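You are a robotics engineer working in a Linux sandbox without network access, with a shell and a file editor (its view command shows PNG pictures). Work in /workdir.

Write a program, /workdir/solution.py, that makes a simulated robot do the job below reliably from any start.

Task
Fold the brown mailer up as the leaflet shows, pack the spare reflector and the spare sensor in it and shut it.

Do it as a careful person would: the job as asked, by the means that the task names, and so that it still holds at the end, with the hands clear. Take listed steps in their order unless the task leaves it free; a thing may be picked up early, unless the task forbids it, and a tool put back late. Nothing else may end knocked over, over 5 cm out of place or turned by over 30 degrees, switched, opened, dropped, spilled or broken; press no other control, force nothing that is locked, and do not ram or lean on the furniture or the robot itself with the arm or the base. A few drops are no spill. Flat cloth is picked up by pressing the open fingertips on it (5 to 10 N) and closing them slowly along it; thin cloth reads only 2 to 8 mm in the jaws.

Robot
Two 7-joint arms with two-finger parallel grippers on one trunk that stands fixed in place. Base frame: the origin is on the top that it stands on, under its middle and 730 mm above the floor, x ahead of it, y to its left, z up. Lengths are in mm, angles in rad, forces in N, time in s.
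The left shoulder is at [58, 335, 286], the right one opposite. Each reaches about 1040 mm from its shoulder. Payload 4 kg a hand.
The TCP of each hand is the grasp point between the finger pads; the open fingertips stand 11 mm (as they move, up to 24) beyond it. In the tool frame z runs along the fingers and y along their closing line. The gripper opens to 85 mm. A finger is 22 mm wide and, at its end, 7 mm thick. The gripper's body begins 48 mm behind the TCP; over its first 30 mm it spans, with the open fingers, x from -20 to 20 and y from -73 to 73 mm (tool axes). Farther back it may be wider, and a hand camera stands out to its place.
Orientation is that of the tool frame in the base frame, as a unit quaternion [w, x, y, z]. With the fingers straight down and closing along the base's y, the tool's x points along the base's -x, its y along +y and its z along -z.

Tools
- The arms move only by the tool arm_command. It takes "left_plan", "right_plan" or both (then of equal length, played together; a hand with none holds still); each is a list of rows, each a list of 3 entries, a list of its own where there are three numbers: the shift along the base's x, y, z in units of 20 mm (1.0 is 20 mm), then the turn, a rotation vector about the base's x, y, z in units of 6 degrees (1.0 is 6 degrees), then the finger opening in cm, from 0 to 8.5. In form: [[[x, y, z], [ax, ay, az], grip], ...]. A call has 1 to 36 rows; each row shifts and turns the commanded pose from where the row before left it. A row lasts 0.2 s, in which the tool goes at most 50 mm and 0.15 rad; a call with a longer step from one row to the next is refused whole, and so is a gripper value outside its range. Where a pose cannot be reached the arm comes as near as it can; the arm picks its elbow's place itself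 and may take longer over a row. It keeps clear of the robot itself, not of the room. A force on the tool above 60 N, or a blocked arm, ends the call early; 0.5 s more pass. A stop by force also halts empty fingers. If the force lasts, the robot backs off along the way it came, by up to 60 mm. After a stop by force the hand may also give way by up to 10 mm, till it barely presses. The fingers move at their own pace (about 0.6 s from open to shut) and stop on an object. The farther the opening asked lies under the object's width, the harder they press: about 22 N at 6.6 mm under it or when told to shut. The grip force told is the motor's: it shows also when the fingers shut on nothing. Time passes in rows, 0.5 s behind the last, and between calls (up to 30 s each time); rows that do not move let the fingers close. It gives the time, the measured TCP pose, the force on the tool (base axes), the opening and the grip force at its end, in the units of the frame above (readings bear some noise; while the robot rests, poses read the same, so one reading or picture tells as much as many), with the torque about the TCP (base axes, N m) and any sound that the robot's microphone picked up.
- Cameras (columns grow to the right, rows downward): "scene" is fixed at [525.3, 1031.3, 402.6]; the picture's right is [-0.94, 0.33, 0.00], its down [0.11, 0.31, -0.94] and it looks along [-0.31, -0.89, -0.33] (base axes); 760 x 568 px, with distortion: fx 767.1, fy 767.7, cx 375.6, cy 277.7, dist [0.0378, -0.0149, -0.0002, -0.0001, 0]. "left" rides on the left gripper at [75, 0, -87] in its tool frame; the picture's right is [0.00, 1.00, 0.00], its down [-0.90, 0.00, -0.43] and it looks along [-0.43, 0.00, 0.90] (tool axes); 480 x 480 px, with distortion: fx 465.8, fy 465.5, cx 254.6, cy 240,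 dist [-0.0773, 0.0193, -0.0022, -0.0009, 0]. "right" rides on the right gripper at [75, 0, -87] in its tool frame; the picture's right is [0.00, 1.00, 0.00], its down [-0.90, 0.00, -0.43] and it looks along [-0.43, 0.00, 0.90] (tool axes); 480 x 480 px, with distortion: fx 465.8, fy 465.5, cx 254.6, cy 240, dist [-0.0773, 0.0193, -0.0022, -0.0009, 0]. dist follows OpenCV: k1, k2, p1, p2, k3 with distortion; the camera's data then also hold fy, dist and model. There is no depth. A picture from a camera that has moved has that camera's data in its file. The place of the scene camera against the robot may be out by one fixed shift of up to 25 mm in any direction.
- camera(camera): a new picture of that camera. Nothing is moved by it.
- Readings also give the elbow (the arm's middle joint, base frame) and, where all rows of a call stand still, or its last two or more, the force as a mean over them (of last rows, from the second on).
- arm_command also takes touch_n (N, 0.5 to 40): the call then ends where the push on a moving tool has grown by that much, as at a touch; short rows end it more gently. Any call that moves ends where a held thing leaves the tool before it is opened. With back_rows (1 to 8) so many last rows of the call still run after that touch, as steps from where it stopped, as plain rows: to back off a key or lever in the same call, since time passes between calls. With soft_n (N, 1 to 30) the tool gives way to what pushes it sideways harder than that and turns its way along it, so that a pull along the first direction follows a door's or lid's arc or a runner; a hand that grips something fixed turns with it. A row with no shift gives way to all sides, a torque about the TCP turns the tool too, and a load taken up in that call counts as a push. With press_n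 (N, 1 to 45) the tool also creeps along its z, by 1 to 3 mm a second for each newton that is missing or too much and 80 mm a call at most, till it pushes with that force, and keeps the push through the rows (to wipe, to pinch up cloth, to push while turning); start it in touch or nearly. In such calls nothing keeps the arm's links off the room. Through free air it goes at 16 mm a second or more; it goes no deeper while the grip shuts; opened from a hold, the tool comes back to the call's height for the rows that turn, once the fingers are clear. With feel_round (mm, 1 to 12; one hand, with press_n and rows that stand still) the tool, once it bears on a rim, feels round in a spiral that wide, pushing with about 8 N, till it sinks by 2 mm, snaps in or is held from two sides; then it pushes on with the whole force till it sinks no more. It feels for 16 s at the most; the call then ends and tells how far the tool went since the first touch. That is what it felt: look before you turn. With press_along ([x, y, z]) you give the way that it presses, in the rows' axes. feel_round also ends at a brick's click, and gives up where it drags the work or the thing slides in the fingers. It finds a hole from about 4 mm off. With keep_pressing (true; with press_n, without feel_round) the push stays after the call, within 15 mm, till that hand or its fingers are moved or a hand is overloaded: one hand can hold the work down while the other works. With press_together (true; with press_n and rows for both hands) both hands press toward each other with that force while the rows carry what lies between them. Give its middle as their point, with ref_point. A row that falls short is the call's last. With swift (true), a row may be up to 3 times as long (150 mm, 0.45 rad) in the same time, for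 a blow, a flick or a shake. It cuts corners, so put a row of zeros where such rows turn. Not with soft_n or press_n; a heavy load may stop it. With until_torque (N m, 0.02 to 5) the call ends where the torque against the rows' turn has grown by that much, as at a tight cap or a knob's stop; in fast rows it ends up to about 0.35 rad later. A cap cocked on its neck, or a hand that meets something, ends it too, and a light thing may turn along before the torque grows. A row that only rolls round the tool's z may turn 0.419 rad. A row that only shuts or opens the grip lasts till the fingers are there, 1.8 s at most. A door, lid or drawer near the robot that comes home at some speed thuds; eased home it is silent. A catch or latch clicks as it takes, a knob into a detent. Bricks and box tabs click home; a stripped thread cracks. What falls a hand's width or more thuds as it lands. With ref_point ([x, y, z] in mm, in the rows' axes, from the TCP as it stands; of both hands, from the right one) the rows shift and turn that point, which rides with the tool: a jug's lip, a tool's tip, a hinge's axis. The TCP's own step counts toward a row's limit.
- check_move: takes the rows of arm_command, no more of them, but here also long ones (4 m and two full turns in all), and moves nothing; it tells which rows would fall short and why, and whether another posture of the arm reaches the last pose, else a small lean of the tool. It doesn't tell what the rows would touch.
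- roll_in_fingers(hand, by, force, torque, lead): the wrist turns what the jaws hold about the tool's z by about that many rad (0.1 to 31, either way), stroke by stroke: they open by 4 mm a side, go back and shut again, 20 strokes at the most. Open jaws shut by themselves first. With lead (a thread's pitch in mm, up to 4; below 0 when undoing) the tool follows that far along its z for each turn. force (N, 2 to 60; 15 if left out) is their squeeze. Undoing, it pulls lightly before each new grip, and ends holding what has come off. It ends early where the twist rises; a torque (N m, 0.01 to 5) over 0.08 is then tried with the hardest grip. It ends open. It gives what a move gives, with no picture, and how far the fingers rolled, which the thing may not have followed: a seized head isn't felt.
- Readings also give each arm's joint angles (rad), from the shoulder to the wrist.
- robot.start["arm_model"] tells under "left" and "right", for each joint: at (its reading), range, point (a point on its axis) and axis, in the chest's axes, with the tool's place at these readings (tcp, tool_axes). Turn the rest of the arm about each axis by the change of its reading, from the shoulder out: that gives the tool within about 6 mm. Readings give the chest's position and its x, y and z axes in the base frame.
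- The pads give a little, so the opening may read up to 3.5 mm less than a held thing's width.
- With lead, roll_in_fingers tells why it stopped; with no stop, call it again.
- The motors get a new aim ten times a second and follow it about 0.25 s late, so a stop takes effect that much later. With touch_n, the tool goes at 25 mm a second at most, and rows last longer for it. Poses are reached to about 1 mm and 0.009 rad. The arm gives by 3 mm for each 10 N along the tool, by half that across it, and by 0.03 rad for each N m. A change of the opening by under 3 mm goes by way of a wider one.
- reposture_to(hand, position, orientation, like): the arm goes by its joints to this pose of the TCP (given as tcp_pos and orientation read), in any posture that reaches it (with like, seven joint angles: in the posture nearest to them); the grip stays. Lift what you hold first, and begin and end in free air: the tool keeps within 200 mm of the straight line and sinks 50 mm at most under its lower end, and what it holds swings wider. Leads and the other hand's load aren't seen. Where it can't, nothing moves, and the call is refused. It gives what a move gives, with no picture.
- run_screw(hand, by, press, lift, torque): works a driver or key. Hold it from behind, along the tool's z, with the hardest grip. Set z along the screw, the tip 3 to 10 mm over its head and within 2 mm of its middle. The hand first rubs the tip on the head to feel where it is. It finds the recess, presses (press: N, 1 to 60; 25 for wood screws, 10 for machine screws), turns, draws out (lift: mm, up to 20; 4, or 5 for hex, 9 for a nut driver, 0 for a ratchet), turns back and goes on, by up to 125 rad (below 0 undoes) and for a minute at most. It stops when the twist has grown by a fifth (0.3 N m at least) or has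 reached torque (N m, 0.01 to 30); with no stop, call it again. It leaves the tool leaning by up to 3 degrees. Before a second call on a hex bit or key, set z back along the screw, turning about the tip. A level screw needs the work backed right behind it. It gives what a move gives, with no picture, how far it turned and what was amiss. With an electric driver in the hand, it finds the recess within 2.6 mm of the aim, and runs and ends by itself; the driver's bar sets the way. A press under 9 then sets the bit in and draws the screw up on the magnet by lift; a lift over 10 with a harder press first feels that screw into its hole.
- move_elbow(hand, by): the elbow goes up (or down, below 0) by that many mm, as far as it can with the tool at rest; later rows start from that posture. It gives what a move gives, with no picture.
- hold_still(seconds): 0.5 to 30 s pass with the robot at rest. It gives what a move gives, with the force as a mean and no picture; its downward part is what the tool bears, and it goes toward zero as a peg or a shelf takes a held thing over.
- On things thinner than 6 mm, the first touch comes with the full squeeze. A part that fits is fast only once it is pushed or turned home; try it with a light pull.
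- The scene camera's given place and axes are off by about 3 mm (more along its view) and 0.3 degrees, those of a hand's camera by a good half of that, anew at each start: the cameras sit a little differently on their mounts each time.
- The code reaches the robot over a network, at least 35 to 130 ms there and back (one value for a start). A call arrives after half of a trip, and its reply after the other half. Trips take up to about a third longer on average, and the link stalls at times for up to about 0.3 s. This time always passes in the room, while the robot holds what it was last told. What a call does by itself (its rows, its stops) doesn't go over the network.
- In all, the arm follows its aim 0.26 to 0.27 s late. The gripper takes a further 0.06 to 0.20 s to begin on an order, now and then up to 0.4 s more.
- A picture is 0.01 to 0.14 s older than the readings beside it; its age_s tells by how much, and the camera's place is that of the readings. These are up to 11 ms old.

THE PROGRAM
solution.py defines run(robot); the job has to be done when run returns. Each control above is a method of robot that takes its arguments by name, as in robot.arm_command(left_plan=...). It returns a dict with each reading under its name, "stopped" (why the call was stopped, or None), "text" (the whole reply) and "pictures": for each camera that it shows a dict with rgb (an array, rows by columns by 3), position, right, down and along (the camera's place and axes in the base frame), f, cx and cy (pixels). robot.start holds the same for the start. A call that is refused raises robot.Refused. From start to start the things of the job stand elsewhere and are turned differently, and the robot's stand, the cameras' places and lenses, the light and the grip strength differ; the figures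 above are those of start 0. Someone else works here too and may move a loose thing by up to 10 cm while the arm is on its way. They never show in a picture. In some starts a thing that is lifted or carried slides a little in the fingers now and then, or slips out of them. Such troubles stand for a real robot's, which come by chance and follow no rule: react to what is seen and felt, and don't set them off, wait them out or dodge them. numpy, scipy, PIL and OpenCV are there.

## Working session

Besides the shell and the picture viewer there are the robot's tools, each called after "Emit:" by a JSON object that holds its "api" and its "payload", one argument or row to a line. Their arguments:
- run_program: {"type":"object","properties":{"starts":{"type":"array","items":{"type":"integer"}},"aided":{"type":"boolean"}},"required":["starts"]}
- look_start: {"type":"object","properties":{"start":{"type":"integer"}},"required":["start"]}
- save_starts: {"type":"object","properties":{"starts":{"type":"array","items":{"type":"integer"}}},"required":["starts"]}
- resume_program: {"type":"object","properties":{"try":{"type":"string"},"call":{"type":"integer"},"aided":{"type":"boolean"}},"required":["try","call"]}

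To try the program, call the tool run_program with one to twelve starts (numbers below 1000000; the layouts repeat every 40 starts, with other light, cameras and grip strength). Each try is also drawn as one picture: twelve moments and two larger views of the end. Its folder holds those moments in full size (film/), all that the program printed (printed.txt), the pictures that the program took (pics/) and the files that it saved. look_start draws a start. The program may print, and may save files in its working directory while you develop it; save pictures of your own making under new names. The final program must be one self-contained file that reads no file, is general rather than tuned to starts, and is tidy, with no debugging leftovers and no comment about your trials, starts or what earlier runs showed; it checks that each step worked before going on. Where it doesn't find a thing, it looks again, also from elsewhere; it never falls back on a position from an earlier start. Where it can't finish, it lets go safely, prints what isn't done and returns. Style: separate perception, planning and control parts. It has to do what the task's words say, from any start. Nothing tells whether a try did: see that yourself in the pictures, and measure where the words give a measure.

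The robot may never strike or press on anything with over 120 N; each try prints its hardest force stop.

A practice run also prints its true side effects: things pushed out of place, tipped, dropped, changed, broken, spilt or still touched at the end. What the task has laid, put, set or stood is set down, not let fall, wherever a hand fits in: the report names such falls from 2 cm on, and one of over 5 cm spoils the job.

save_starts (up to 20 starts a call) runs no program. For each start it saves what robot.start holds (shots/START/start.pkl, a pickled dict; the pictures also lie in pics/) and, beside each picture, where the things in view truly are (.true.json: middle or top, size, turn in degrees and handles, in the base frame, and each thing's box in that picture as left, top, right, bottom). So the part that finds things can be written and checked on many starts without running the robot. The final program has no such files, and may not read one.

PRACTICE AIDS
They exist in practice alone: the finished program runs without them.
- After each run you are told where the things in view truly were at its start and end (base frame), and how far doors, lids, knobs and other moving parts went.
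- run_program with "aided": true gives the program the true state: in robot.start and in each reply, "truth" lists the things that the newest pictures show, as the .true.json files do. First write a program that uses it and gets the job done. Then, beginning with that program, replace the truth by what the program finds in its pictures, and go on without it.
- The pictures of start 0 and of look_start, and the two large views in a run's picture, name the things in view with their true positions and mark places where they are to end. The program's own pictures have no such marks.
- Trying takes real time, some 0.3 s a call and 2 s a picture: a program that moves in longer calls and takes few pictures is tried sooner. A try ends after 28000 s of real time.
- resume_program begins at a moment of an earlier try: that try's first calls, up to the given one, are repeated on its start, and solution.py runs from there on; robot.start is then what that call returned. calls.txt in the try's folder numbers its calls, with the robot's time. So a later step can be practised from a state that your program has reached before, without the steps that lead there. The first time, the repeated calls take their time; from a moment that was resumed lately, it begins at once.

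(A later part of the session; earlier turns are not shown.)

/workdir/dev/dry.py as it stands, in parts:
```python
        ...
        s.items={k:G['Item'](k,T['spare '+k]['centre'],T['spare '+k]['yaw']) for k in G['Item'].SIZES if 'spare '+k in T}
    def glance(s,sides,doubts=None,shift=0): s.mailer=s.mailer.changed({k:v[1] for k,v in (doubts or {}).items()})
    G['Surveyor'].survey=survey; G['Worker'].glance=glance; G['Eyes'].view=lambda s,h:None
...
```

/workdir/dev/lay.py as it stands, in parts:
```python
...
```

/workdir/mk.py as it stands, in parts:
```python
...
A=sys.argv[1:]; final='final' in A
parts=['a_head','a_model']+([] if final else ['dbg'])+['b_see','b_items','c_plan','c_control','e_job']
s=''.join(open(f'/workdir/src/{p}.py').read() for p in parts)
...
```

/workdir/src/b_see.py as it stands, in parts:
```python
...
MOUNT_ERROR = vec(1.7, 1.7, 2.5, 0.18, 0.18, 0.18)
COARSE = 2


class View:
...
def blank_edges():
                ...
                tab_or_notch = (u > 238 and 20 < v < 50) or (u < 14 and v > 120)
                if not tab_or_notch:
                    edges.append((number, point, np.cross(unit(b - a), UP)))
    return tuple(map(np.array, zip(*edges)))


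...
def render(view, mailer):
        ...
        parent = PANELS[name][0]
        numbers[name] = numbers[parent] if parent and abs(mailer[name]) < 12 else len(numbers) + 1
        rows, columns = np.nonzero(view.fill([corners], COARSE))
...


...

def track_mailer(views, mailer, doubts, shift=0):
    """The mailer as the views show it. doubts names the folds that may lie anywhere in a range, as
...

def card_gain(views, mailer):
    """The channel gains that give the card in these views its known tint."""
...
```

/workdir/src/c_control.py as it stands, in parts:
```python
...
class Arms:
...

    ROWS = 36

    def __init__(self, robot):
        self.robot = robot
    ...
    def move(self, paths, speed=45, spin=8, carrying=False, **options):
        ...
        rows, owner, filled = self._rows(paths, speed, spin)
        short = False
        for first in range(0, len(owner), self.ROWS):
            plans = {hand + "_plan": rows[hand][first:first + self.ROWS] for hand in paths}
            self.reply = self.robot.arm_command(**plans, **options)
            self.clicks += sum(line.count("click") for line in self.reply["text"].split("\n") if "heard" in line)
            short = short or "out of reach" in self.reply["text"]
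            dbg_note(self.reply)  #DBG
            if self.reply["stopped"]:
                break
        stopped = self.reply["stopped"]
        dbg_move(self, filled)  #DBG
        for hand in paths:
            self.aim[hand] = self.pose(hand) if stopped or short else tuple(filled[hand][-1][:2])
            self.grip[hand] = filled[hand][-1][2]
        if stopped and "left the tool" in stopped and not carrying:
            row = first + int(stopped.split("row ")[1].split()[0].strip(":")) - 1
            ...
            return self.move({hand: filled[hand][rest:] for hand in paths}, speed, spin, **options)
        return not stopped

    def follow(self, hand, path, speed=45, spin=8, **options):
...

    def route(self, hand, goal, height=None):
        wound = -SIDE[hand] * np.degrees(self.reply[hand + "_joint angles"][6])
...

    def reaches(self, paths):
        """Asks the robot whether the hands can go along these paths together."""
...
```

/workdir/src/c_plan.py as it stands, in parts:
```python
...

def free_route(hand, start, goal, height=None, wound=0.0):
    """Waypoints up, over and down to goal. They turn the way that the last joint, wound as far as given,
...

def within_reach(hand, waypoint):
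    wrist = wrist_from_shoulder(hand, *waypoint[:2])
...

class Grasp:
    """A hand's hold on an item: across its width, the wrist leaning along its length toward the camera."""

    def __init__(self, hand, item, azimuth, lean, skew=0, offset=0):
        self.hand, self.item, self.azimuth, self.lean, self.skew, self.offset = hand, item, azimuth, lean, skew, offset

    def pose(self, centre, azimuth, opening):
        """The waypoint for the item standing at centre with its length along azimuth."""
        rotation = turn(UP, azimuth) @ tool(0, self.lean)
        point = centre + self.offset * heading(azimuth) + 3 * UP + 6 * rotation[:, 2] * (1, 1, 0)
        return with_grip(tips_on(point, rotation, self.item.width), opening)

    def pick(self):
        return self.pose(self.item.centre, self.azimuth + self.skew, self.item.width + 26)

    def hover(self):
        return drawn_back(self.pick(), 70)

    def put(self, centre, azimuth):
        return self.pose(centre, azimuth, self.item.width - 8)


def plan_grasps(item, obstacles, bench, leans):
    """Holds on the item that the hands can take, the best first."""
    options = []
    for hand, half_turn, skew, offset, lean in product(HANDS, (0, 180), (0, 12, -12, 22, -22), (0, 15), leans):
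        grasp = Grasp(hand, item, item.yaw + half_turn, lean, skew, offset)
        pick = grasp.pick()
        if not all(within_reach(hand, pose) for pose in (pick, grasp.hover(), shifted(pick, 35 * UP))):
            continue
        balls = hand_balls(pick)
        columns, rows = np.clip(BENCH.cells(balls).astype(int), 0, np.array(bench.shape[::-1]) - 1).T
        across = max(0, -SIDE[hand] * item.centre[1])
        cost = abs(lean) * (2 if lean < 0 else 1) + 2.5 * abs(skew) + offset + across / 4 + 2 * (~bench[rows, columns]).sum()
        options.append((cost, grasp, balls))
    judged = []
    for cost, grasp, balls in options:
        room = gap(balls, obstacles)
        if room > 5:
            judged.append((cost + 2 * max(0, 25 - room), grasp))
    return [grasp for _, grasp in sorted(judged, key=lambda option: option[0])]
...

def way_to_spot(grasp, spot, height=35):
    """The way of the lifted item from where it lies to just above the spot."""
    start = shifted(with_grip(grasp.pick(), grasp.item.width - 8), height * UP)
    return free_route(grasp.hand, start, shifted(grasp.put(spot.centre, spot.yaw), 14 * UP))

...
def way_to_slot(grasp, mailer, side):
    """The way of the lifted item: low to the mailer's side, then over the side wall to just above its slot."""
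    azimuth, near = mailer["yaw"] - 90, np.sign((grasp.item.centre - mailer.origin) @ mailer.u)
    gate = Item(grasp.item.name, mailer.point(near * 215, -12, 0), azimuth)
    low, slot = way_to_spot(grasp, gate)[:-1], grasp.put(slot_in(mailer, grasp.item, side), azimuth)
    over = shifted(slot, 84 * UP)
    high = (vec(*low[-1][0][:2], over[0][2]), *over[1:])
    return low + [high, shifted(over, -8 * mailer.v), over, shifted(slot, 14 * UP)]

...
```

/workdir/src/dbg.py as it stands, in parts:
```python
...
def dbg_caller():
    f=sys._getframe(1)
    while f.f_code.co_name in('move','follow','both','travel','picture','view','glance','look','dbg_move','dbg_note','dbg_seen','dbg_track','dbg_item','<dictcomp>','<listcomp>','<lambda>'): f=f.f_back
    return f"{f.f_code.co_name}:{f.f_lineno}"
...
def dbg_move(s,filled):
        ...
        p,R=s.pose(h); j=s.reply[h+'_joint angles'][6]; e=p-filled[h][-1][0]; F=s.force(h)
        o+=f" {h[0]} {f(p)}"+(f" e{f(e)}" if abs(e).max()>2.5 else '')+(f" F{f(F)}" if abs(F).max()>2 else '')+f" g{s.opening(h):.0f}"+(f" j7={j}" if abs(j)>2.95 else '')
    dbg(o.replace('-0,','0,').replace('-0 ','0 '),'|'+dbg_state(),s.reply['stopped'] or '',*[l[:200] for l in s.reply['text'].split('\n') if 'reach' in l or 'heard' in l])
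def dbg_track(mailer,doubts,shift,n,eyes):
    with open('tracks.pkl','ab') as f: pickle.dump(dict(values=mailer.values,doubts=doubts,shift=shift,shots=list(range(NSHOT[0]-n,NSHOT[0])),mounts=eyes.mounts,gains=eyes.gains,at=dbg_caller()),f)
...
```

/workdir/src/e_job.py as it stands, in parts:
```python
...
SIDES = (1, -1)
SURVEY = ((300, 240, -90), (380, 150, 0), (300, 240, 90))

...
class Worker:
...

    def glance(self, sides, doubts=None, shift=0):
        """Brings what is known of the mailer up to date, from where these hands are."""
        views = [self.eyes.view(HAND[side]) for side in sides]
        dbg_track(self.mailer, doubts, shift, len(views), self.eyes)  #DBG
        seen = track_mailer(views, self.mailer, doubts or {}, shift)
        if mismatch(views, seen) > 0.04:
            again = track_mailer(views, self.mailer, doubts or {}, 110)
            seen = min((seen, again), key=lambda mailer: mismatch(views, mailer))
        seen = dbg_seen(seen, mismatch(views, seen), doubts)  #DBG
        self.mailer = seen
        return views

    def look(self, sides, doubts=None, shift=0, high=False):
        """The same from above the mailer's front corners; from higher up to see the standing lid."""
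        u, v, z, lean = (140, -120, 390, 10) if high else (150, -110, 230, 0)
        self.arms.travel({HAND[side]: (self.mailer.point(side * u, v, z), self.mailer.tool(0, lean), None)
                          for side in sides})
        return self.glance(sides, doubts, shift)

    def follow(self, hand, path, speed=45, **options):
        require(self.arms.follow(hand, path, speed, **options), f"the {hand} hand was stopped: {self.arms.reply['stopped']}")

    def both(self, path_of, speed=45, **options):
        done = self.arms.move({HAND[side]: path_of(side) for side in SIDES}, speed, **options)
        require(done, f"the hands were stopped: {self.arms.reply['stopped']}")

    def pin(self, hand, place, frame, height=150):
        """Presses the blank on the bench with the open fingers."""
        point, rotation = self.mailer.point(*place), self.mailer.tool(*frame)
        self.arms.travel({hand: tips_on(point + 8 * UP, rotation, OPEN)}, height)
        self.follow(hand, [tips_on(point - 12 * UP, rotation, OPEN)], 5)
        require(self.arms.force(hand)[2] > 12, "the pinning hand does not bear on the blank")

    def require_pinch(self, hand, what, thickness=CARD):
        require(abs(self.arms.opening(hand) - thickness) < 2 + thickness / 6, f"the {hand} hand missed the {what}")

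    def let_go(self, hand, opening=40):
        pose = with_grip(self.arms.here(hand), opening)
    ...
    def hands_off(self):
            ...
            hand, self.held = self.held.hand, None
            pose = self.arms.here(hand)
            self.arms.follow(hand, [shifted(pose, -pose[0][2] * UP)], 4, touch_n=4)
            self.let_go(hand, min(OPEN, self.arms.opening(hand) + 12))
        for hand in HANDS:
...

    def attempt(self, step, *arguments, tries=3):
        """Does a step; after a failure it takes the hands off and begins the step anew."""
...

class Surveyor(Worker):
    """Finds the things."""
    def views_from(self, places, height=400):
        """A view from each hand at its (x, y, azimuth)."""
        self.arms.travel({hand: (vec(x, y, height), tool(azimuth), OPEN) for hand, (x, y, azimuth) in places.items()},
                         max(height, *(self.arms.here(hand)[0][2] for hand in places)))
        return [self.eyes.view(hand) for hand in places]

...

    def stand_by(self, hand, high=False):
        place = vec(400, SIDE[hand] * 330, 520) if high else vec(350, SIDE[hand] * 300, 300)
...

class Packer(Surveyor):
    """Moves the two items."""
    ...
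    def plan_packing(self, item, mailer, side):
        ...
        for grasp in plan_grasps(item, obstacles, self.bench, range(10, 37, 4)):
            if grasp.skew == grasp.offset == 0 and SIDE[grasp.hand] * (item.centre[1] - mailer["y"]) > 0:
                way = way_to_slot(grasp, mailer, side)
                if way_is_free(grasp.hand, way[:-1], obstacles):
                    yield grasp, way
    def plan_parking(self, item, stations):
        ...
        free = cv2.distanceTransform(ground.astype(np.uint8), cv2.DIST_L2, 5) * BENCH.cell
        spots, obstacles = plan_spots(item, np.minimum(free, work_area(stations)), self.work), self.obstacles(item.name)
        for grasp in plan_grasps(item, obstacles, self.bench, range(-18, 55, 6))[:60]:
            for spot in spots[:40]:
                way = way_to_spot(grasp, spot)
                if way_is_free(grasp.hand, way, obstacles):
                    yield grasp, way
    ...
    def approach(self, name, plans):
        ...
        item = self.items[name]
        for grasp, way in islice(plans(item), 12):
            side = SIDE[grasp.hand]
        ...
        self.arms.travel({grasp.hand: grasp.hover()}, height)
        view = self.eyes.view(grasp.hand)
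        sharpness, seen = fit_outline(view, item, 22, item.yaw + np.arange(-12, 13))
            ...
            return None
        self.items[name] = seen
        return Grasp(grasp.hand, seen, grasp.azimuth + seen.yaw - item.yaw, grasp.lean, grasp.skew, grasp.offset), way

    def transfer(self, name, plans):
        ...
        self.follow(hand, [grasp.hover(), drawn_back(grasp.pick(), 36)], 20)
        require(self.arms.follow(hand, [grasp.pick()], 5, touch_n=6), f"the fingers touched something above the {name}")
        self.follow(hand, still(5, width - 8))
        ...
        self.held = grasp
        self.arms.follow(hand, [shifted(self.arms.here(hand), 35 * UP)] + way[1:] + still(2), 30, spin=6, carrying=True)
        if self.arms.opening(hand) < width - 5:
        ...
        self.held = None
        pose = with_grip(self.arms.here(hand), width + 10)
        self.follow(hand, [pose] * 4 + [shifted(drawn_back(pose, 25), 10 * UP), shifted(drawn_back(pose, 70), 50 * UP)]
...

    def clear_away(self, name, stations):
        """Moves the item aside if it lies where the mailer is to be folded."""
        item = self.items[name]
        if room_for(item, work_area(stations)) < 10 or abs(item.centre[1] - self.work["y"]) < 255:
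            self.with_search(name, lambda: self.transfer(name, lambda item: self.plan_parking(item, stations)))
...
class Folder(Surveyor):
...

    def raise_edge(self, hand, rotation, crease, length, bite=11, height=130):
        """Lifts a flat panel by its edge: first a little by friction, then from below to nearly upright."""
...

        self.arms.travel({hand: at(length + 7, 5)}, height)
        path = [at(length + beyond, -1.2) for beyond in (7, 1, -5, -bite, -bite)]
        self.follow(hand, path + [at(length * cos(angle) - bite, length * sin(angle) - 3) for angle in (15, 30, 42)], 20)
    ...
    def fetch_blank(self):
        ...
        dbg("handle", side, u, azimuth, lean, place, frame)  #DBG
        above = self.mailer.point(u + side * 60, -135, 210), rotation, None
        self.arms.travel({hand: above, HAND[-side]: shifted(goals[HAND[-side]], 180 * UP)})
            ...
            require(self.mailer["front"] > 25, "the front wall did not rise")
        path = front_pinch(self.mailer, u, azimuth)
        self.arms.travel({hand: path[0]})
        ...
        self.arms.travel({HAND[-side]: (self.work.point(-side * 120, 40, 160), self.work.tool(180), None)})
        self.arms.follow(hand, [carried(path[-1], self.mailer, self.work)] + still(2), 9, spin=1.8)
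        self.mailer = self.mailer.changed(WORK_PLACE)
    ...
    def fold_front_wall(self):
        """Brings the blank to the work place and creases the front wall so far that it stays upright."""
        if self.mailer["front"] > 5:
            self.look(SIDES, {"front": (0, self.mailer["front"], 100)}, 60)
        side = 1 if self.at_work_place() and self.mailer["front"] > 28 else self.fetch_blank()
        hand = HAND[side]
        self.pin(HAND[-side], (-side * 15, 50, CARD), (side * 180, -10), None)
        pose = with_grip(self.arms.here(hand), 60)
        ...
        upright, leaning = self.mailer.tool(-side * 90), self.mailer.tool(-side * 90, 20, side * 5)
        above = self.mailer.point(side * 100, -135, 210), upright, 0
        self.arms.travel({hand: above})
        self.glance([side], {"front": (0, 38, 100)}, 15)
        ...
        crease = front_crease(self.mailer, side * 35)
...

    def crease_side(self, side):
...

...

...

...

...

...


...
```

View /workdir/pics/a.png

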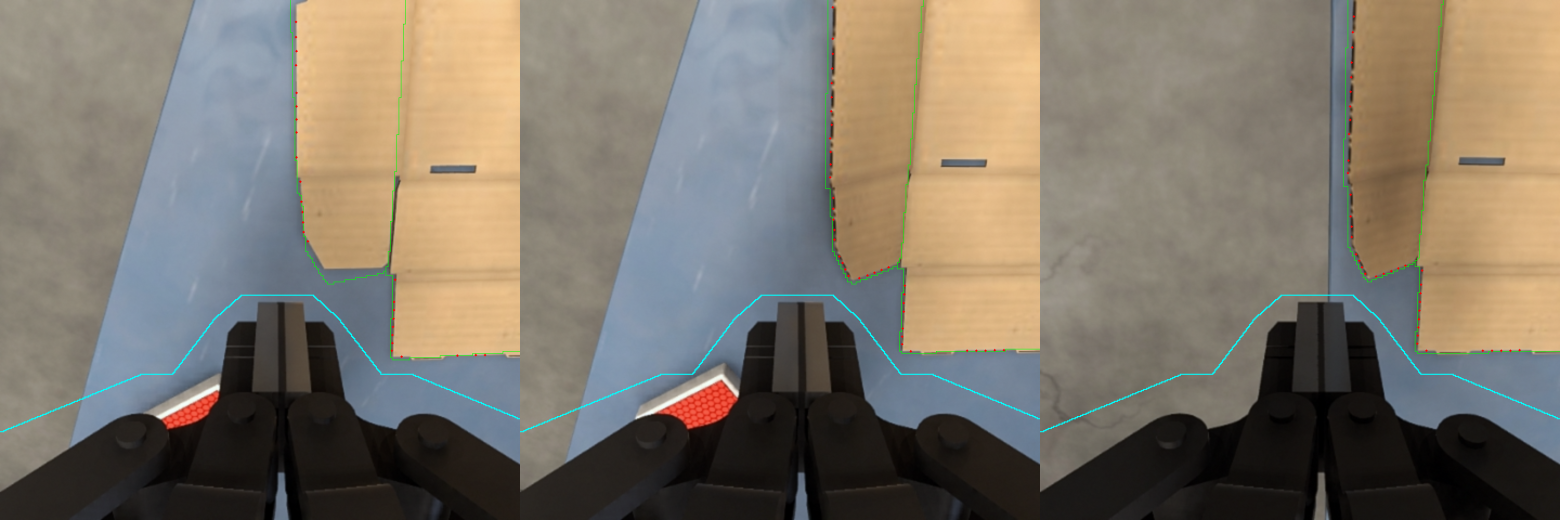

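```bash
cd /workdir && python3 - <<'E'
import re
def sub(s,a,b,n=1):
    assert s.count(a)>=1,a
    assert n==0 or s.count(a)==n,(a,s.count(a))
    return s.replace(a,b)
def cut(s,a,b,new):
    i=s.index(a); j=s.index(b,i); return s[:i]+new+s[j:]
open('dev/ed.py','w').write('''def sub(s,a,b,n=1):
    assert s.count(a)>=1,a
    assert n==0 or s.count(a)==n,(a,s.count(a))
    return s.replace(a,b)
def cut(s,a,b,new):
    i=s.index(a); j=s.index(b,i); return s[:i]+new+s[j:]
class F:
    def __init__(f,n): f.p=f'/workdir/src/{n}.py'; f.s=open(f.p).read()
    def sub(f,a,b,n=1): f.s=sub(f.s,a,b,n); return f
    def cut(f,a,b,new): f.s=cut(f.s,a,b,new); return f
    def __enter__(f): return f
    def __exit__(f,t,*a):
        if t is None: open(f.p,'w').write(f.s)
''')
import sys; sys.path.insert(0,'dev')
from ed import F
with F('b_see') as f:
    f.sub('''                if not tab_or_notch:
                    edges.append((number, point, np.cross(unit(b - a), UP)))''','''                if number and not tab_or_notch:
                    outward = np.cross(unit(b - a), UP)
                    edges.append((number, point + 0.3 * outward, outward))''')
    f.sub('abs(mailer[name]) < 12','abs(mailer[name]) < 50')
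    f.cut('def track_mailer','def card_gain','''def track_mailer(views, mailer, doubts=(), shift=0):
    """The mailer as the views show it. The folds named in doubts may be far from what was expected;
    shift is how far it may have slid beyond a few mm."""
    def scan(name, candidates, lines):
        scores = [agreement(views, mailer.changed({name: value}), lines) - abs(value - expected[name]) / 30
                  for value in candidates]
        return mailer.changed({name: candidates[np.argmax(scores)]})

    expected = mailer
    for reach in (shift, shift / 2, shift / 4, shift / 8) if shift else ():
        for name, size in (("x", 1), ("y", 1), ("yaw", 0.4)):
            mailer = scan(name, mailer[name] + size * np.linspace(-reach, reach, 21), False)
    for lines in (False, True):
        for name in doubts:
            lowest = LOWEST_FOLD.get(name if isinstance(name, str) else name[0], 0)
            mailer = scan(name, np.append(np.arange(lowest, 100, 3), expected[name]), lines)
        spread = {name: 3 for name in list(PANELS)[1:] if mailer[name] > 3 or name in doubts}
        mailer = refine_mailer(views, mailer, {"x": 6, "y": 6, "yaw": 2, **spread}, (4, 3, 2) if lines else (10, 6, 4))
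    return mailer


''')
    f.sub('COARSE = 2\n','COARSE = 2\nLOWEST_FOLD = {"front ear": -60, "lid": -21, "tuck": -15}\n')
with F('c_plan') as f:
    f.cut('def free_route','def within_reach','''def free_route(hand, start, goal, height=0, wound=0.0):
    """Waypoints up, over at that height or above, and down to goal. They turn the way that the last joint,
    wound as far as given, allows, and keep the wrist within the arm's reach."""
    (p0, r0, _), (p1, r1, opening) = start, goal
    height = max(p0[2], p1[2], height)
    (az0, lean0), (az1, lean1) = tool_angles(r0), tool_angles(r1)
    out0, out1 = (bearing(wrist_from_shoulder(hand, p, r)) for p, r in ((p0, r0), (p1, r1)))
    twist = wrap(az1 - out1) - (wound + wrap(az0 - out0 - wound)) + out1 - out0
    path = []
    for k in np.linspace(0, 1, int(max(abs(twist) / 33, np.linalg.norm((p1 - p0)[:2]) / 130)) + 2):
        point, rotation = vec(*(p0 + k * (p1 - p0))[:2], height), turn(lean0 + k * (lean1 - lean0)) @ tool(az0 + k * twist)
        wrist = wrist_from_shoulder(hand, point, rotation)
        lack = np.sqrt(max(NEAREST ** 2 - wrist[2] ** 2, 0)) - np.linalg.norm(wrist[:2])
        point += (0 < k < 1) * max(lack, 0) * heading(bearing(wrist)) - max(np.linalg.norm(wrist) - FARTHEST, 0) * unit(wrist)
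        path.append((point, rotation, opening if k else start[2]))
    return path + [goal]


def upright_posture(hand, waypoint):
    """Rough joint angles (rad) for a waypoint, with the elbow up."""
    out = bearing(wrist_from_shoulder(hand, *waypoint[:2]))
    twist = wrap(tool_angles(waypoint[1])[0] - out)
    return np.radians([-SIDE[hand] * out, 15, 0, 100, 0, 65, -SIDE[hand] * twist]).tolist()


''')
    f.cut('class Grasp','def way_to_spot','''class Grasp:
    """A hand's hold on an item: across its width, the wrist leaning along its length toward the camera.
    The hand may come skewed, offset along the item, or aside, so that the closing fingers slide the item."""

    def __init__(self, hand, item, half_turn, lean, skew=0, offset=0, aside=0):
        self.hand, self.item, self.half_turn, self.lean = hand, item, half_turn, lean
        self.skew, self.offset, self.aside = skew, offset, aside

    def pose(self, centre, azimuth, opening):
        """The waypoint for the item standing at centre with its length along azimuth."""
        rotation = turn(UP, azimuth) @ tool(0, self.lean)
        point = centre + self.offset * heading(azimuth) + 3 * UP + 6 * rotation[:, 2] * (1, 1, 0)
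        return with_grip(tips_on(point, rotation, self.item.width), opening)

    def pick(self):
        azimuth = self.item.yaw + self.half_turn
        opening = min(OPEN, self.item.width + 26 + 2 * abs(self.aside))
        return self.pose(self.item.centre + self.aside * heading(azimuth + 90), azimuth + self.skew, opening)

    def hover(self):
        return drawn_back(self.pick(), 70)

    def put(self, centre, azimuth):
        return self.pose(centre, azimuth, self.item.width - 8)


def plan_grasps(item, obstacles, bench, leans):
    """Holds on the item that the hands can take, the best first."""
    options, spare = [], (OPEN - item.width) / 2 - 5
    for hand, half_turn, lean, skew, offset, aside in product(HANDS, (0, 180), leans, (0, 12, -12, 22, -22), (0, 15),
                                                              (0, spare, -spare)):
        grasp = Grasp(hand, item, half_turn, lean, skew, offset, aside)
        pick = grasp.pick()
        if abs(aside) + abs(skew) > spare + 12 or not all(within_reach(hand, pose) for pose in (pick, grasp.hover(), shifted(pick, 35 * UP))):
            continue
        balls = hand_balls(pick)
        room = gap(balls, obstacles)
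        if room > 5:
            columns, rows = np.clip(BENCH.cells(balls).astype(int), 0, np.array(bench.shape[::-1]) - 1).T
            awkward = abs(lean) * (2 if lean < 0 else 1) + 2.5 * abs(skew) + offset + 1.5 * abs(aside)
            across = max(0, -SIDE[hand] * item.centre[1])
            options.append((awkward + across / 4 + 2 * (~bench[rows, columns]).sum() + 2 * max(0, 25 - room), grasp))
    return [grasp for _, grasp in sorted(options, key=lambda option: option[0])]


def plan_spots(item, free, work, side):
    """Places on that side of the work place where the item can wait, its length pointing ahead; the best first."""
    wanted = vec(265, work["y"] + side * 320, 0)
    spots = [Item(item.name, (x, work["y"] + side * y), 0) for x in range(190, 420, 15) for y in range(230, 560, 15)]
    spots = [spot for spot in spots if room_for(spot, free) > 18]
    return sorted(spots, key=lambda spot: np.linalg.norm(spot.centre - wanted))


''')
    f.sub('''    return low + [high, shifted(over, -8 * mailer.v), over, shifted(slot, 14 * UP)]''','''    return low + [high, shifted(over, -8 * mailer.v), over]''')
    f.sub('''shifted(grasp.put(spot.centre, spot.yaw), 14 * UP))''','''shifted(grasp.put(spot.centre, spot.yaw), height * UP))[:-1]''')
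    f.sub('''way_to_spot(grasp, gate)[:-1]''','''way_to_spot(grasp, gate)''')
    f.sub('''low to the mailer's side, then over the side wall to just above its slot''','''low to the mailer's side, then over the side wall to above its slot''')
    f.sub("to just above the spot","to above the spot")
with F('c_control') as f:
    f.sub('    ROWS = 36\n','    ROWS = 36\n    CRUISE = 150\n')
    f.cut('        short = False\n','        if stopped and "left the tool"','''        for first in range(0, len(owner), self.ROWS):
            plans = {hand + "_plan": rows[hand][first:first + self.ROWS] for hand in paths}
            self.reply = self.robot.arm_command(**plans, **options)
            self.clicks += sum(line.count("click") for line in self.reply["text"].split("\\n") if "heard" in line)
            stopped, short = self.reply["stopped"], "out of reach" in self.reply["text"]
            dbg_note(self.reply)  #DBG
            if stopped or short:
                break
        dbg_move(self, filled)  #DBG
        for hand in paths:
            self.aim[hand] = self.pose(hand) if stopped or short else tuple(filled[hand][-1][:2])
            self.grip[hand] = filled[hand][-1][2]
''')
    f.sub('        return not stopped\n','        return not stopped and not short\n')
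    f.cut('    def route(self','    def reaches','''    def feel(self, hand, shift, force, speed=5):
        """Goes straight on by shift, or till the tool meets that force. Returns how far it went."""
        (position, rotation), length = self.aim[hand], np.linalg.norm(shift)
        if self.follow(hand, [(position + shift, None, None)], speed, carrying=True, touch_n=force):
            return length
        gone = (self.pose(hand)[0] - position) @ shift / length
        if "row's line" in (self.reply["stopped"] or ""):
            self.aim[hand] = position + gone * shift / length, rotation
        return gone

    def trouble(self):
        return self.reply["stopped"] or "out of reach"

    def route(self, hand, goal, height=CRUISE):
        wound = -SIDE[hand] * np.degrees(self.reply[hand + "_joint angles"][6])
        return free_route(hand, self.here(hand), goal, height, wound)

    def routes(self, goals, height=CRUISE):
        """Routes of equal length for these hands, so that they come down together."""
        paths = {hand: self.route(hand, goal, height) for hand, goal in goals.items()}
        length = max(map(len, paths.values()))
        for path in paths.values():
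            path[-1:-1] = [path[-2]] * (length - len(path))
        return paths

    def travel(self, goals, height=CRUISE):
        """Goes through free air to a waypoint for each hand, and comes to rest there."""
        def go():
            return self.move({hand: path + path[-1:] * 2 for hand, path in self.routes(goals, height).items()}, spin=8.4)

        if go():
            return
        if not self.reply["stopped"]:
            for hand, goal in goals.items():
                self.reposture(hand, goal)
            if go():
                return
        raise StepFailed(f"a hand did not get to its place ({self.trouble()})")

    def reposture(self, hand, goal, height=330):
        """Brings the arm by its joints, high over the bench, into a plain posture above goal."""
        start, goal = (shifted(pose, max(0, height - pose[0][2]) * UP) for pose in (self.here(hand), goal))
        self.follow(hand, [start])
        x, y, z, w = Rotation.from_matrix(goal[1]).as_quat()
        self.reply = self.robot.reposture_to(hand=hand, position=goal[0].tolist(), orientation=[w, x, y, z],
                                             like=upright_posture(hand, goal))
        dbg_note(self.reply); dbg("REPOSTURE", hand, self.pose(hand)[0], self.reply["stopped"])  #DBG
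        self.aim[hand] = self.pose(hand)

''')
with F('dbg') as f:
    f.sub('''(f" j7={j}" if abs(j)>2.95 else '')''','''(f" j7={j}" if abs(j)>2.95 else '')+(f" EL{f(s.reply[h+'_elbow'])}" if abs(s.reply[h+'_elbow'][1])>385 else '')''')
    f.sub("'travel','picture'","'travel','go','feel','picture'")
    f.sub("def dbg_track(mailer,doubts,shift,n,eyes):","def dbg_track(mailer,doubts,shift,n,eyes):")
with F('e_job') as f:
    f.cut('    def glance','    def require_pinch','''    def glance(self, sides, doubts=None, shift=0):
        """Brings what is known of the mailer up to date, from where these hands are. doubts gives the folds
        that may have changed, with what is expected of them."""
        views, expected = [self.eyes.view(HAND[side]) for side in sides], self.mailer.changed(doubts or {})
        dbg_track(expected, doubts, shift, len(views), self.eyes)  #DBG
        seen = track_mailer(views, expected, doubts or (), shift)
        if mismatch(views, seen) > 0.02:
            again = track_mailer(views, expected, doubts or (), 110)
            seen = min((seen, again), key=lambda mailer: mismatch(views, mailer))
        seen = dbg_seen(seen, mismatch(views, seen), doubts)  #DBG
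        self.mailer = seen
        require(mismatch(views, seen) < 0.2, "the mailer does not look as it should")

    def look_pose(self, side, where="front"):
        """A place for looking at the mailer: over a front corner, from higher up, or from the side."""
        u, v, z, azimuth, forward, outward = LOOKS[where]
        return self.mailer.point(side * u, v, z), self.mailer.tool(side * azimuth, forward, side * outward), OPEN

    def look(self, sides, doubts=None, shift=0, where="front"):
        self.arms.travel({HAND[side]: self.look_pose(side, where) for side in sides})
        self.glance(sides, doubts, shift)

    def follow(self, hand, path, speed=45, **options):
        require(self.arms.follow(hand, path, speed, **options), f"the {hand} hand was stopped ({self.arms.trouble()})")

    def both(self, path_of, speed=45, **options):
        done = self.arms.move({HAND[side]: path_of(side) for side in SIDES}, speed, **options)
        require(done, f"the hands were stopped ({self.arms.trouble()})")

    def pin(self, hand, place, frame):
        """Presses the blank on the bench with the open fingers."""
        point, rotation = self.mailer.point(*place), self.mailer.tool(*frame)
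        self.arms.travel({hand: tips_on(point + 8 * UP, rotation, OPEN)})
        self.follow(hand, [tips_on(point - 12 * UP, rotation, OPEN)], 5)
        require(self.arms.force(hand)[2] > 12, "the pinning hand does not bear on the blank")

''')
    f.sub('''SURVEY = (''','''LOOKS = {"front": (150, -85, 250, 0, 16, 0), "above": (140, -120, 390, 0, 10, 0), "side": (175, -75, 190, 55, 9, 12)}
SURVEY = (''')
    f.sub('''            pose = self.arms.here(hand)
            self.arms.follow(hand, [shifted(pose, -pose[0][2] * UP)], 4, touch_n=4)
''','''            self.arms.feel(hand, -self.arms.here(hand)[0][2] * UP, 4)
''')
    f.cut('    def attempt','class Surveyor','''    def attempt(self, step, arguments, folds, tries=3):
        """Does a step. After a failure it takes the hands off, looks at these folds and begins the step anew."""
        for number in range(tries):
            try:
                if number:
                    self.hands_off()
                if number and folds:
                    self.look(SIDES, {name: self.mailer[name] for name in folds}, 40, "above")
                return step(*arguments)
            except (StepFailed, self.arms.robot.Refused) as trouble:
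                print(f"{step.__name__.replace('_', ' ')}: {trouble}")
                dbg("FAILED", step.__name__, trouble)  #DBG
        raise StepFailed


''')
    f.cut('        self.arms.travel({hand: (vec(x, y, height)','        return [self.eyes','''        self.arms.travel({hand: (vec(x, y, height), tool(azimuth), OPEN) for hand, (x, y, azimuth) in places.items()})
''')
    f.cut('    def stand_by','class Packer','''    def stand_by(self, hand):
        place = vec(350, SIDE[hand] * 320, 300)
        if np.linalg.norm(self.arms.here(hand)[0] - place) > 30:
            self.arms.travel({hand: (place, tool(0), None)})


''')
    f.sub("grasp.skew == grasp.offset == 0 and","grasp.skew == grasp.offset == grasp.aside == 0 and")
    f.sub("way_is_free(grasp.hand, way[:-1], obstacles)","way_is_free(grasp.hand, way, obstacles)")
    f.cut('        spots, obstacles = plan_spots','                way = way_to_spot','''        free, obstacles = np.minimum(free, work_area(stations)), self.obstacles(item.name)
        spots = {hand: plan_spots(item, free, self.work, SIDE[hand])[:40] for hand in HANDS}
        for grasp in plan_grasps(item, obstacles, self.bench, range(-18, 55, 6))[:80]:
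            for spot in spots[grasp.hand]:
''')
    f.cut('        for grasp, way in islice(plans(item), 12)','        view = self.eyes.view(grasp.hand)','''        for grasp, way in islice(plans(item), 40):
            self.stand_by(HAND[-SIDE[grasp.hand]])
            if self.arms.reaches({grasp.hand: self.arms.route(grasp.hand, grasp.hover(), 220) + [grasp.pick()] + way}):
                break
            dbg("  no:", grasp.hand, grasp.half_turn, grasp.lean, grasp.skew, grasp.offset, grasp.aside, grasp.pick()[0])  #DBG
        else:
            raise StepFailed(f"no hand can take the {name}")
        dbg("grasp", name, grasp.hand, grasp.half_turn, grasp.lean, grasp.skew, grasp.offset, grasp.aside, way[-1][0])  #DBG
        self.arms.travel({grasp.hand: grasp.hover()}, 220)
''')
    f.sub('''        self.items[name] = seen
        return Grasp(grasp.hand, seen, grasp.azimuth + seen.yaw - item.yaw, grasp.lean, grasp.skew, grasp.offset), way''','''        self.items[name] = grasp.item = seen
        return grasp, way''')
    f.sub('''        require(self.arms.follow(hand, [grasp.pick()], 5, touch_n=6), f"the fingers touched something above the {name}")''','''        require(self.arms.feel(hand, 36 * grasp.pick()[1][:, 2], 6) > 33, f"the fingers touched something above the {name}")''')
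    f.cut('        self.arms.follow(hand, [shifted(self.arms.here(hand), 35 * UP)]','        pose = with_grip(self.arms.here(hand), width + 10)','''        lifted = shifted(self.arms.here(hand), 35 * UP)
        arrived = self.arms.follow(hand, [lifted] + way[1:] + still(2), 30, spin=6, carrying=True)
        drop = way[-1][0][2] - grasp.pick()[0][2]
        left = drop - self.arms.feel(hand, -(drop + 3) * UP, 3, 4) if arrived else drop
        if self.arms.opening(hand) < width - 5:
            self.held = None
            self.items[name] = Item(name, self.arms.pose(hand)[0], grasp.item.yaw)
            raise StepFailed(f"the {name} slipped out of the fingers")
        require(left < 12, f"the hand with the {name} was stopped ({self.arms.trouble()})")
        self.held = None
''')
    f.sub("def raise_edge(self, hand, rotation, crease, length, bite=11, height=130)","def raise_edge(self, hand, rotation, crease, length, bite=11)")
    f.sub("at(length + 7, 5)}, height)","at(length + 7, 5)})")
    f.sub("at(length + beyond, -1.2)","at(length + beyond, -2)")
    f.cut('        above = self.mailer.point(u + side * 60','        path = front_pinch','''        self.arms.travel({hand: self.look_pose(side), HAND[-side]: shifted(goals[HAND[-side]], 180 * UP)})
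        self.pin(HAND[-side], place, frame)
        expected = self.mailer
        self.glance([side])
        require(np.linalg.norm(self.mailer.point(*place) - expected.point(*place)) < 20, "the blank has been moved")
        if self.mailer["front"] < 28:
            self.raise_edge(hand, rotation, front_crease(self.mailer, u), 63)
            self.ease_back(hand, rotation, front_crease(self.mailer, u), 63)
            self.look([side], {"front": 36})
            require(self.mailer["front"] > 25, "the front wall did not rise")
''')
    f.sub("        self.arms.follow(hand, [carried(path[-1]","        self.arms.follow(hand, [carried(path[-1]")
    f.sub('''        if self.mailer["front"] > 5:
            self.look(SIDES, {"front": (0, self.mailer["front"], 100)}, 60)
''','')
    f.sub("(side * 180, -10), None)","(side * 180, -10))")
    f.sub('''        above = self.mailer.point(side * 100, -135, 210), upright, 0
        self.arms.travel({hand: above})
        self.glance([side], {"front": (0, 38, 100)}, 15)
''','''        self.look([side], {"front": 36}, 15)
''')
    f.sub('''{"front": (30, 89, 100), **{("front ear", side): (-60, -39, 10) for side in SIDES}}''','''{"front": 86, **{("front ear", side): -39 for side in SIDES}}''')
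    f.sub('''self.mailer["front"] > 75, "the front wall does''','''self.mailer["front"] > 72, "the front wall does''')
    f.sub('''        if self.arms.here(hand)[0][2] < 210:
            self.look(SIDES, {front_ear: (-60, 88, 100), back_ear: (0, 88, 100), inner: (0, 30, 50)}, 20)
        self.pin(HAND[-side], (-side * 85, 56, CARD), (-side * 78,), None)
        self.glance([side])
''','''        self.pin(HAND[-side], (-side * 68, 56, CARD), (-side * 80,))
        self.look([side])
''')
    f.sub('''        doubts = {"front": (70, 81, 95), front_ear: (-60, 88, 100), back_ear: (0, 88, 100), inner: (0, 30, 50)}
        self.look(SIDES, doubts)
''','''        self.look(SIDES, {"front": 80, front_ear: 87, back_ear: 89, inner: 31})
''')
    f.sub("return point, mailer.tool(180, lean), opening","return point, mailer.tool(0, lean), opening")
    f.sub('''        self.arms.travel({hand: drawn_back(pose, 45) for hand, pose in poses.items()},
                         max(120, *(self.arms.here(hand)[0][2] for hand in poses)))
''','''        self.arms.travel({hand: drawn_back(pose, 45) for hand, pose in poses.items()}, 120)
''')
    f.cut('    def raise_back_wall','    def right_front_wall','''    def raise_back_wall(self, side):
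        """Raises the back wall by its ears, in strokes between which the hands take a new grip in turn. The blank
        slides forward meanwhile so that the lid clears the mast. The hand of the other side goes on holding."""
        def slid(angle):
            ahead = SLIDE * np.interp(angle, (16, 24, 32, 40, 48), (1, 0.95, 0.65, 0.3, 0))
            return self.mailer.changed({**WORK_PLACE, "x": self.work["x"] + ahead, "back": angle})

        start = first = min(self.mailer["back"], 80)
        for end in (angle for angle in (30, 60, 89) if angle > first + 5):
            hold, lean = ((25, 54), start) if start < 25 else ((50, 45), -3)
            for sides in [SIDES] if start == first else [[-side], [side]]:
                if start != first:
                    self.let_go(HAND[sides[0]])
                self.pinch_ears(sides, self.mailer["back"], hold, lean)
            self.both(lambda k: [self.ear_pose(slid(angle), k, angle, hold, lean + angle - start, (angle - start) / 15)
                                 for angle in np.linspace(start, end, 7)], 10)
            self.mailer, start = slid(end).changed({"back": end - 1}), end
        self.let_go(HAND[side])
        self.look([side], {"back": 89}, 10)
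        require(self.mailer["back"] > 83, "the back wall is not upright")

''')
    f.sub('''self.look([-1], {"back": (70, 85, 95), "front": (75, 89, 95)})''','''self.mailer = self.mailer.changed({"back": 85, "front": 87})
        self.look([-1], shift=10)''')
    f.sub('''{("outer", side): (30, 90, 93) for side in SIDES}''','''{("outer", side): 90 for side in SIDES}''')
    f.sub("max(330, self.arms.here(hand)[0][2]))","330)")
    f.sub('''{"lid": (-20, 3, 30), "tuck": (0, 53, 80)}, high=True)''','''{"lid": 2, "tuck": 53}, where="above")''')
    f.sub('''        for angle, fold in ((60, 111), (65, 109), (70, 107)):
            self.both(lambda k: [on_flap(angle, fold, 32) if''','''        for angle, fold, radius in ((60, 111, 32), (65, 109, 32), (70, 107, 30), (75, 105, 24), (79, 102, 17)):
            self.both(lambda k: [on_flap(angle, fold, radius) if''')
    f.sub("for angle in (80, 88, 92, 92)","for angle in (84, 88, 92, 92)")
    f.sub('''{"back": 88, "lid": 92, "tuck": 88})
        self.look(SIDES, {"lid": (0, 92, 96), "tuck": (30, 88, 100), **{("wing", k): (20, 89, 95) for k in SIDES}}, 10)''','''{"back": 88})
        self.look(SIDES, {"lid": 93, "tuck": 88, **{("wing", k): 89 for k in SIDES}}, 10, "side")''')
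    f.cut('    def steps(self)','    if STOP: return','''    def steps(self):
        """What each step is called, the step, its arguments, and the folds that a failed attempt leaves in doubt."""
        def sided(side, *panels):
            return [(panel, side) for panel in panels]

        yield "finding the mailer and the spare parts", self.survey, (), []
        for name in self.items:
            yield "making room", self.clear_away, (name,), ["front"]
        yield "the front wall", self.fold_front_wall, (), ["front", *sided(1, "front ear"), *sided(-1, "front ear")]
        for side in SIDES:
            yield "the ears", self.crease_side, (side,), sided(side, "front ear", "back ear", "inner")
        yield "the back wall and the first side wall", self.close_first_side, (), ["back", *sided(1, "outer", "top", "inner")]
        yield "the second side wall", self.close_second_side, (), sided(-1, "outer", "top", "inner")
        for name in self.items:
            yield f"packing the {name}", self.pack, (name,), ["lid"]
        yield "the tuck flap", self.prepare_lid, (), ["lid", "tuck"]
        yield "shutting the lid", self.shut_lid, (), ["lid", "tuck", *sided(1, "wing"), *sided(-1, "wing")]

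    def prepare_lid(self):
        self.look(SIDES, {"lid": 0}, where="above")
        self.crease_tuck(1)


def run(robot):
    job = Job(robot)
    dbg_count = -1  #DBG
    for what, *step in job.steps():
        dbg_count += 1  #DBG
        if dbg_step(job, dbg_count, what): continue  #DBG
        try:
            job.attempt(*step)
        except StepFailed:
            print(f"Not done: {what}, and all that comes after it.")
            break
    else:
        print("Done: the mailer is folded, packed and shut.")
''')
    f.sub('''    def clear_away(self, name, stations):
        """Moves the item aside if it lies where the mailer is to be folded."""
        item = self.items[name]
''','''    def clear_away(self, name):
        """Moves the item aside if it lies where the mailer is to be folded."""
        item, stations = self.items[name], [self.mailer, self.work]
''')
with F('e_job') as f:
    f.sub("        self.arms.travel({hand: at(length + 7, 5)})","        self.arms.travel({hand: at(length + 7, 5)}, 130)")
E
cat dev/dry.py | head -60; python3 mk.py cheat; python3 dev/dry.py 14 1 23 2>&1 | tail -30
```

```text
"""dry run of solution.py without perception: reach, joint limits, hand-hand distance"""
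import sys; sys.path.insert(0,'/workdir/dev')
from fake import Fake
from lay import truth
from data import true_values
import numpy as np
for n in map(int,sys.argv[1:]):
    G={}; exec(compile(open('/workdir/solution.py').read(),'sol','exec'),G); T=truth(n); print('start',n)
    f=Fake(n,(280,0,90)); f.check_move=lambda **k:dict(text='ok'); f.truth=f.start['truth']=[]
    def survey(s):
        s.overview(); s.mailer=G['Mailer'](true_values(T)); P=G['BENCH'].points; s.bench=(P[...,0]<(640 if n in(3,9) else 350))&(P[...,0]>-60)
        s.items={k:G['Item'](k,T['spare '+k]['centre'],T['spare '+k]['yaw']) for k in G['Item'].SIZES if 'spare '+k in T}
    def glance(s,sides,doubts=None,shift=0): s.mailer=s.mailer.changed({k:v[1] for k,v in (doubts or {}).items()})
    G['Surveyor'].survey=survey; G['Worker'].glance=glance; G['Eyes'].view=lambda s,h:None
    G['fit_outline']=lambda v,it,*a:(1,it); G['judge_item']=lambda *a:(1,1)
    def req(c,t):
        if not c and not any(w in t for w in('missed','bear','click')): print('   req',t)
    G['require']=req
    op=G['Arms'].opening; G['Arms'].opening=lambda s,h:op(s,h)+(8 if op(s,h) in(43,33) else 0)
    ac=f.arm_command
    def arm(**k):
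        import io,contextlib
        o=io.StringIO()
        with contextlib.redirect_stdout(o): r=ac(**k)
        for h in('left_plan','right_plan'):
            for row in k.get(h,[]): assert np.linalg.norm(row[0])<=2.5 and np.linalg.norm(row[1])*6<=8.59 and 0<=row[2]<=8.5,row
        f.rows+=len(k.get('left_plan') or k.get('right_plan'))+3
        if o.getvalue():
            fr=sys._getframe(1)
            while fr.f_code.co_name in('move','follow','both','travel','look'): fr=fr.f_back
            print(fr.f_code.co_name,fr.f_lineno,o.getvalue().strip())
        return r
    f.arm_command=arm; f.rows=0
    G['run'](f); print('calls',f.n,'time',f.rows*.2)
start 14
raise_edge 1322 !! 11 {'hh': 32} {'left': array([360.6,  91.2,  67.8])}
Traceback (most recent call last):
  File "/workdir/dev/dry.py", line 34, in <module>
    G['run'](f); print('calls',f.n,'time',f.rows*.2)
    ~~~~~~~~^^^
  File "sol", line 1644, in run
  File "sol", line 1131, in attempt
  File "sol", line 1363, in fold_front_wall
  File "sol", line 1349, in fetch_blank
  File "sol", line 1087, in look
  File "/workdir/dev/dry.py", line 13, in glance
    def glance(s,sides,doubts=None,shift=0): s.mailer=s.mailer.changed({k:v[1] for k,v in (doubts or {}).items()})
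                                                                          ~^^^
TypeError: 'int' object is not subscriptable
```

```bash
cd /workdir && sed -i 's/s.mailer=s.mailer.changed({k:v\[1\] for k,v in (doubts or {}).items()})/s.mailer=s.mailer.changed(doubts or {})/; s/in(.move.,.follow.,.both.,.travel.,.look.)/in("move","follow","both","travel","look","go","feel")/' dev/dry.py && python3 dev/dry.py 14 1 23 0 2>&1 | cut -c1-200 | tail -50; rm -f step*.pkl
```

```text
Done: the mailer is folded, packed and shut.
calls 206 time 535.4
start 23
approach 1227 !! 6 {'right j6': np.float64(2.01)} {'right': array([ 114.1, -206.4,   78.8])}
raise_edge 1322 !! 19 {'hh': 32} {'left': array([297.1,  74.2,  67.8])}
fetch_blank 1355 !! 24 {'hh': 24} {'right': array([ 240., -120.,  160.])}
fold_front_wall 1373 !! 31 {'hh': 29} {'left': array([317.8,  37.1,  61.1])}
fold_front_wall 1376 !! 32 {'hh': 28} {'left': array([303.3,  37.1,  27.4])}
fold_front_wall 1377 !! 33 {'hh': 28} {'left': array([388.3,  37.1,  77.8])}
crease_side 1397 !! 45 {'hh': 9} {'left': array([192.2,  59.2,  33.9])}
crease_side 1398 !! 46 {'hh': 10} {'left': array([192.2, 140.5,  72.4])}
crease_side 1397 !! 63 {'hh': 10} {'right': array([192.2, -59.2,  33.9])}
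crease_side 1398 !! 64 {'hh': 10} {'right': array([ 192.2, -140.5,   72.4])}
crease_tuck 1547 !! 171 {'left j6': np.float64(2.02), 'hh': 33} {'left': array([196.1,  20. , 183.8])}
crease_tuck 1548 !! 172 {'left j6': np.float64(2.02), 'hh': 23} {'left': array([320.3,  20. , 247.6])}
crease_tuck 1550 !! 173 {'left j6': np.float64(1.97), 'hh': 23} {'left': array([360., 230., 300.])}
leave_wing 1574 !! 181 {'right j6': np.float64(1.97)} {'right': array([364. , -96.5, 106.4])}
leave_wing 1574 !! 186 {'left j6': np.float64(1.96)} {'left': array([364. ,  96.5, 106.4])}
shut_lid 1602 !! 200 {'hh': 19} {'left': array([329.2,   0. , 100.7])}
shut_lid 1603 !! 201 {'hh': 17} {'left': array([329.2,   0. ,  83.7])}
shut_lid 1604 !! 202 {'hh': 18} {'left': array([329.2, 130. , 183.7]), 'right': array([ 230.9, -130. ,  189.7])}
Done: the mailer is folded, packed and shut.
calls 205 time 529.8000000000001
start 0
raise_edge 1322 !! 19 {'hh': 32} {'left': array([357.1,  60.2,  67.8])}
fold_front_wall 1373 !! 31 {'hh': 29} {'left': array([317.8,  37.1,  61.1])}
fold_front_wall 1376 !! 32 {'hh': 28} {'left': array([303.3,  37.1,  27.4])}
fold_front_wall 1377 !! 33 {'hh': 28} {'left': array([388.3,  37.1,  77.8])}
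crease_side 1397 !! 45 {'hh': 9} {'left': array([192.2,  59.2,  33.9])}
crease_side 1398 !! 46 {'hh': 10} {'left': array([192.2, 140.5,  72.4])}
pin 1099 !! 53 {'left j7': np.float64(-3.05)} {'left': array([224.,  68.,  22.])}
pin 1100 !! 54 {'left j7': np.float64(-3.05)} {'left': array([224.,  68.,   2.])}
crease_side 1397 !! 63 {'hh': 10} {'right': array([192.2, -59.2,  33.9])}
crease_side 1398 !! 64 {'hh': 10} {'right': array([ 192.2, -140.5,   72.4])}
crease_side 1403 !! 70 {'left j7': np.float64(-2.89)} {'left': array([365., 150., 250.]), 'right': array([ 365., -150.,  250.])}
crease_tuck 1543 !! 168 {'left j7': np.float64(-3.03)} {'left': array([193.9,  20. , 295.3])}
crease_tuck 1544 !! 169 {'left j7': np.float64(-3.03)} {'left': array([193.6,  20. , 245.6])}
crease_tuck 1547 !! 170 {'left j7': np.float64(-2.86), 'hh': 33} {'left': array([196.1,  20. , 183.8])}
crease_tuck 1548 !! 171 {'hh': 23} {'left': array([320.3,  20. , 247.6])}
crease_tuck 1550 !! 172 {'left j6': np.float64(1.99), 'hh': 23} {'left': array([360., 230., 300.])}
enter_wings 1570 !! 179 {'left j6': np.float64(2.02)} {'left': array([324.5,  93.9,  92.1]), 'right': array([324.5, -93.9,  92.1])}
leave_wing 1574 !! 180 {'right j6': np.float64(2.04)} {'right': array([364. , -96.5, 106.4])}
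leave_wing 1575 !! 181 {'right j6': np.float64(1.98)} {'right': array([ 405., -190.,  165.])}
leave_wing 1574 !! 185 {'left j6': np.float64(2.03), 'left ik': 6} {'left': array([364. ,  96.5, 106.4])}
leave_wing 1575 !! 186 {'left j6': np.float64(1.99)} {'left': array([405., 190., 165.])}
shut_lid 1602 !! 199 {'hh': 19} {'left': array([329.2,  -0. , 100.7])}
shut_lid 1603 !! 200 {'hh': 17} {'left': array([329.2,  -0. ,  83.7])}
shut_lid 1604 !! 201 {'hh': 18} {'left': array([329.2, 130. , 183.7]), 'right': array([ 230.9, -130. ,  189.7])}
Done: the mailer is folded, packed and shut.
calls 204 time 531.0
```

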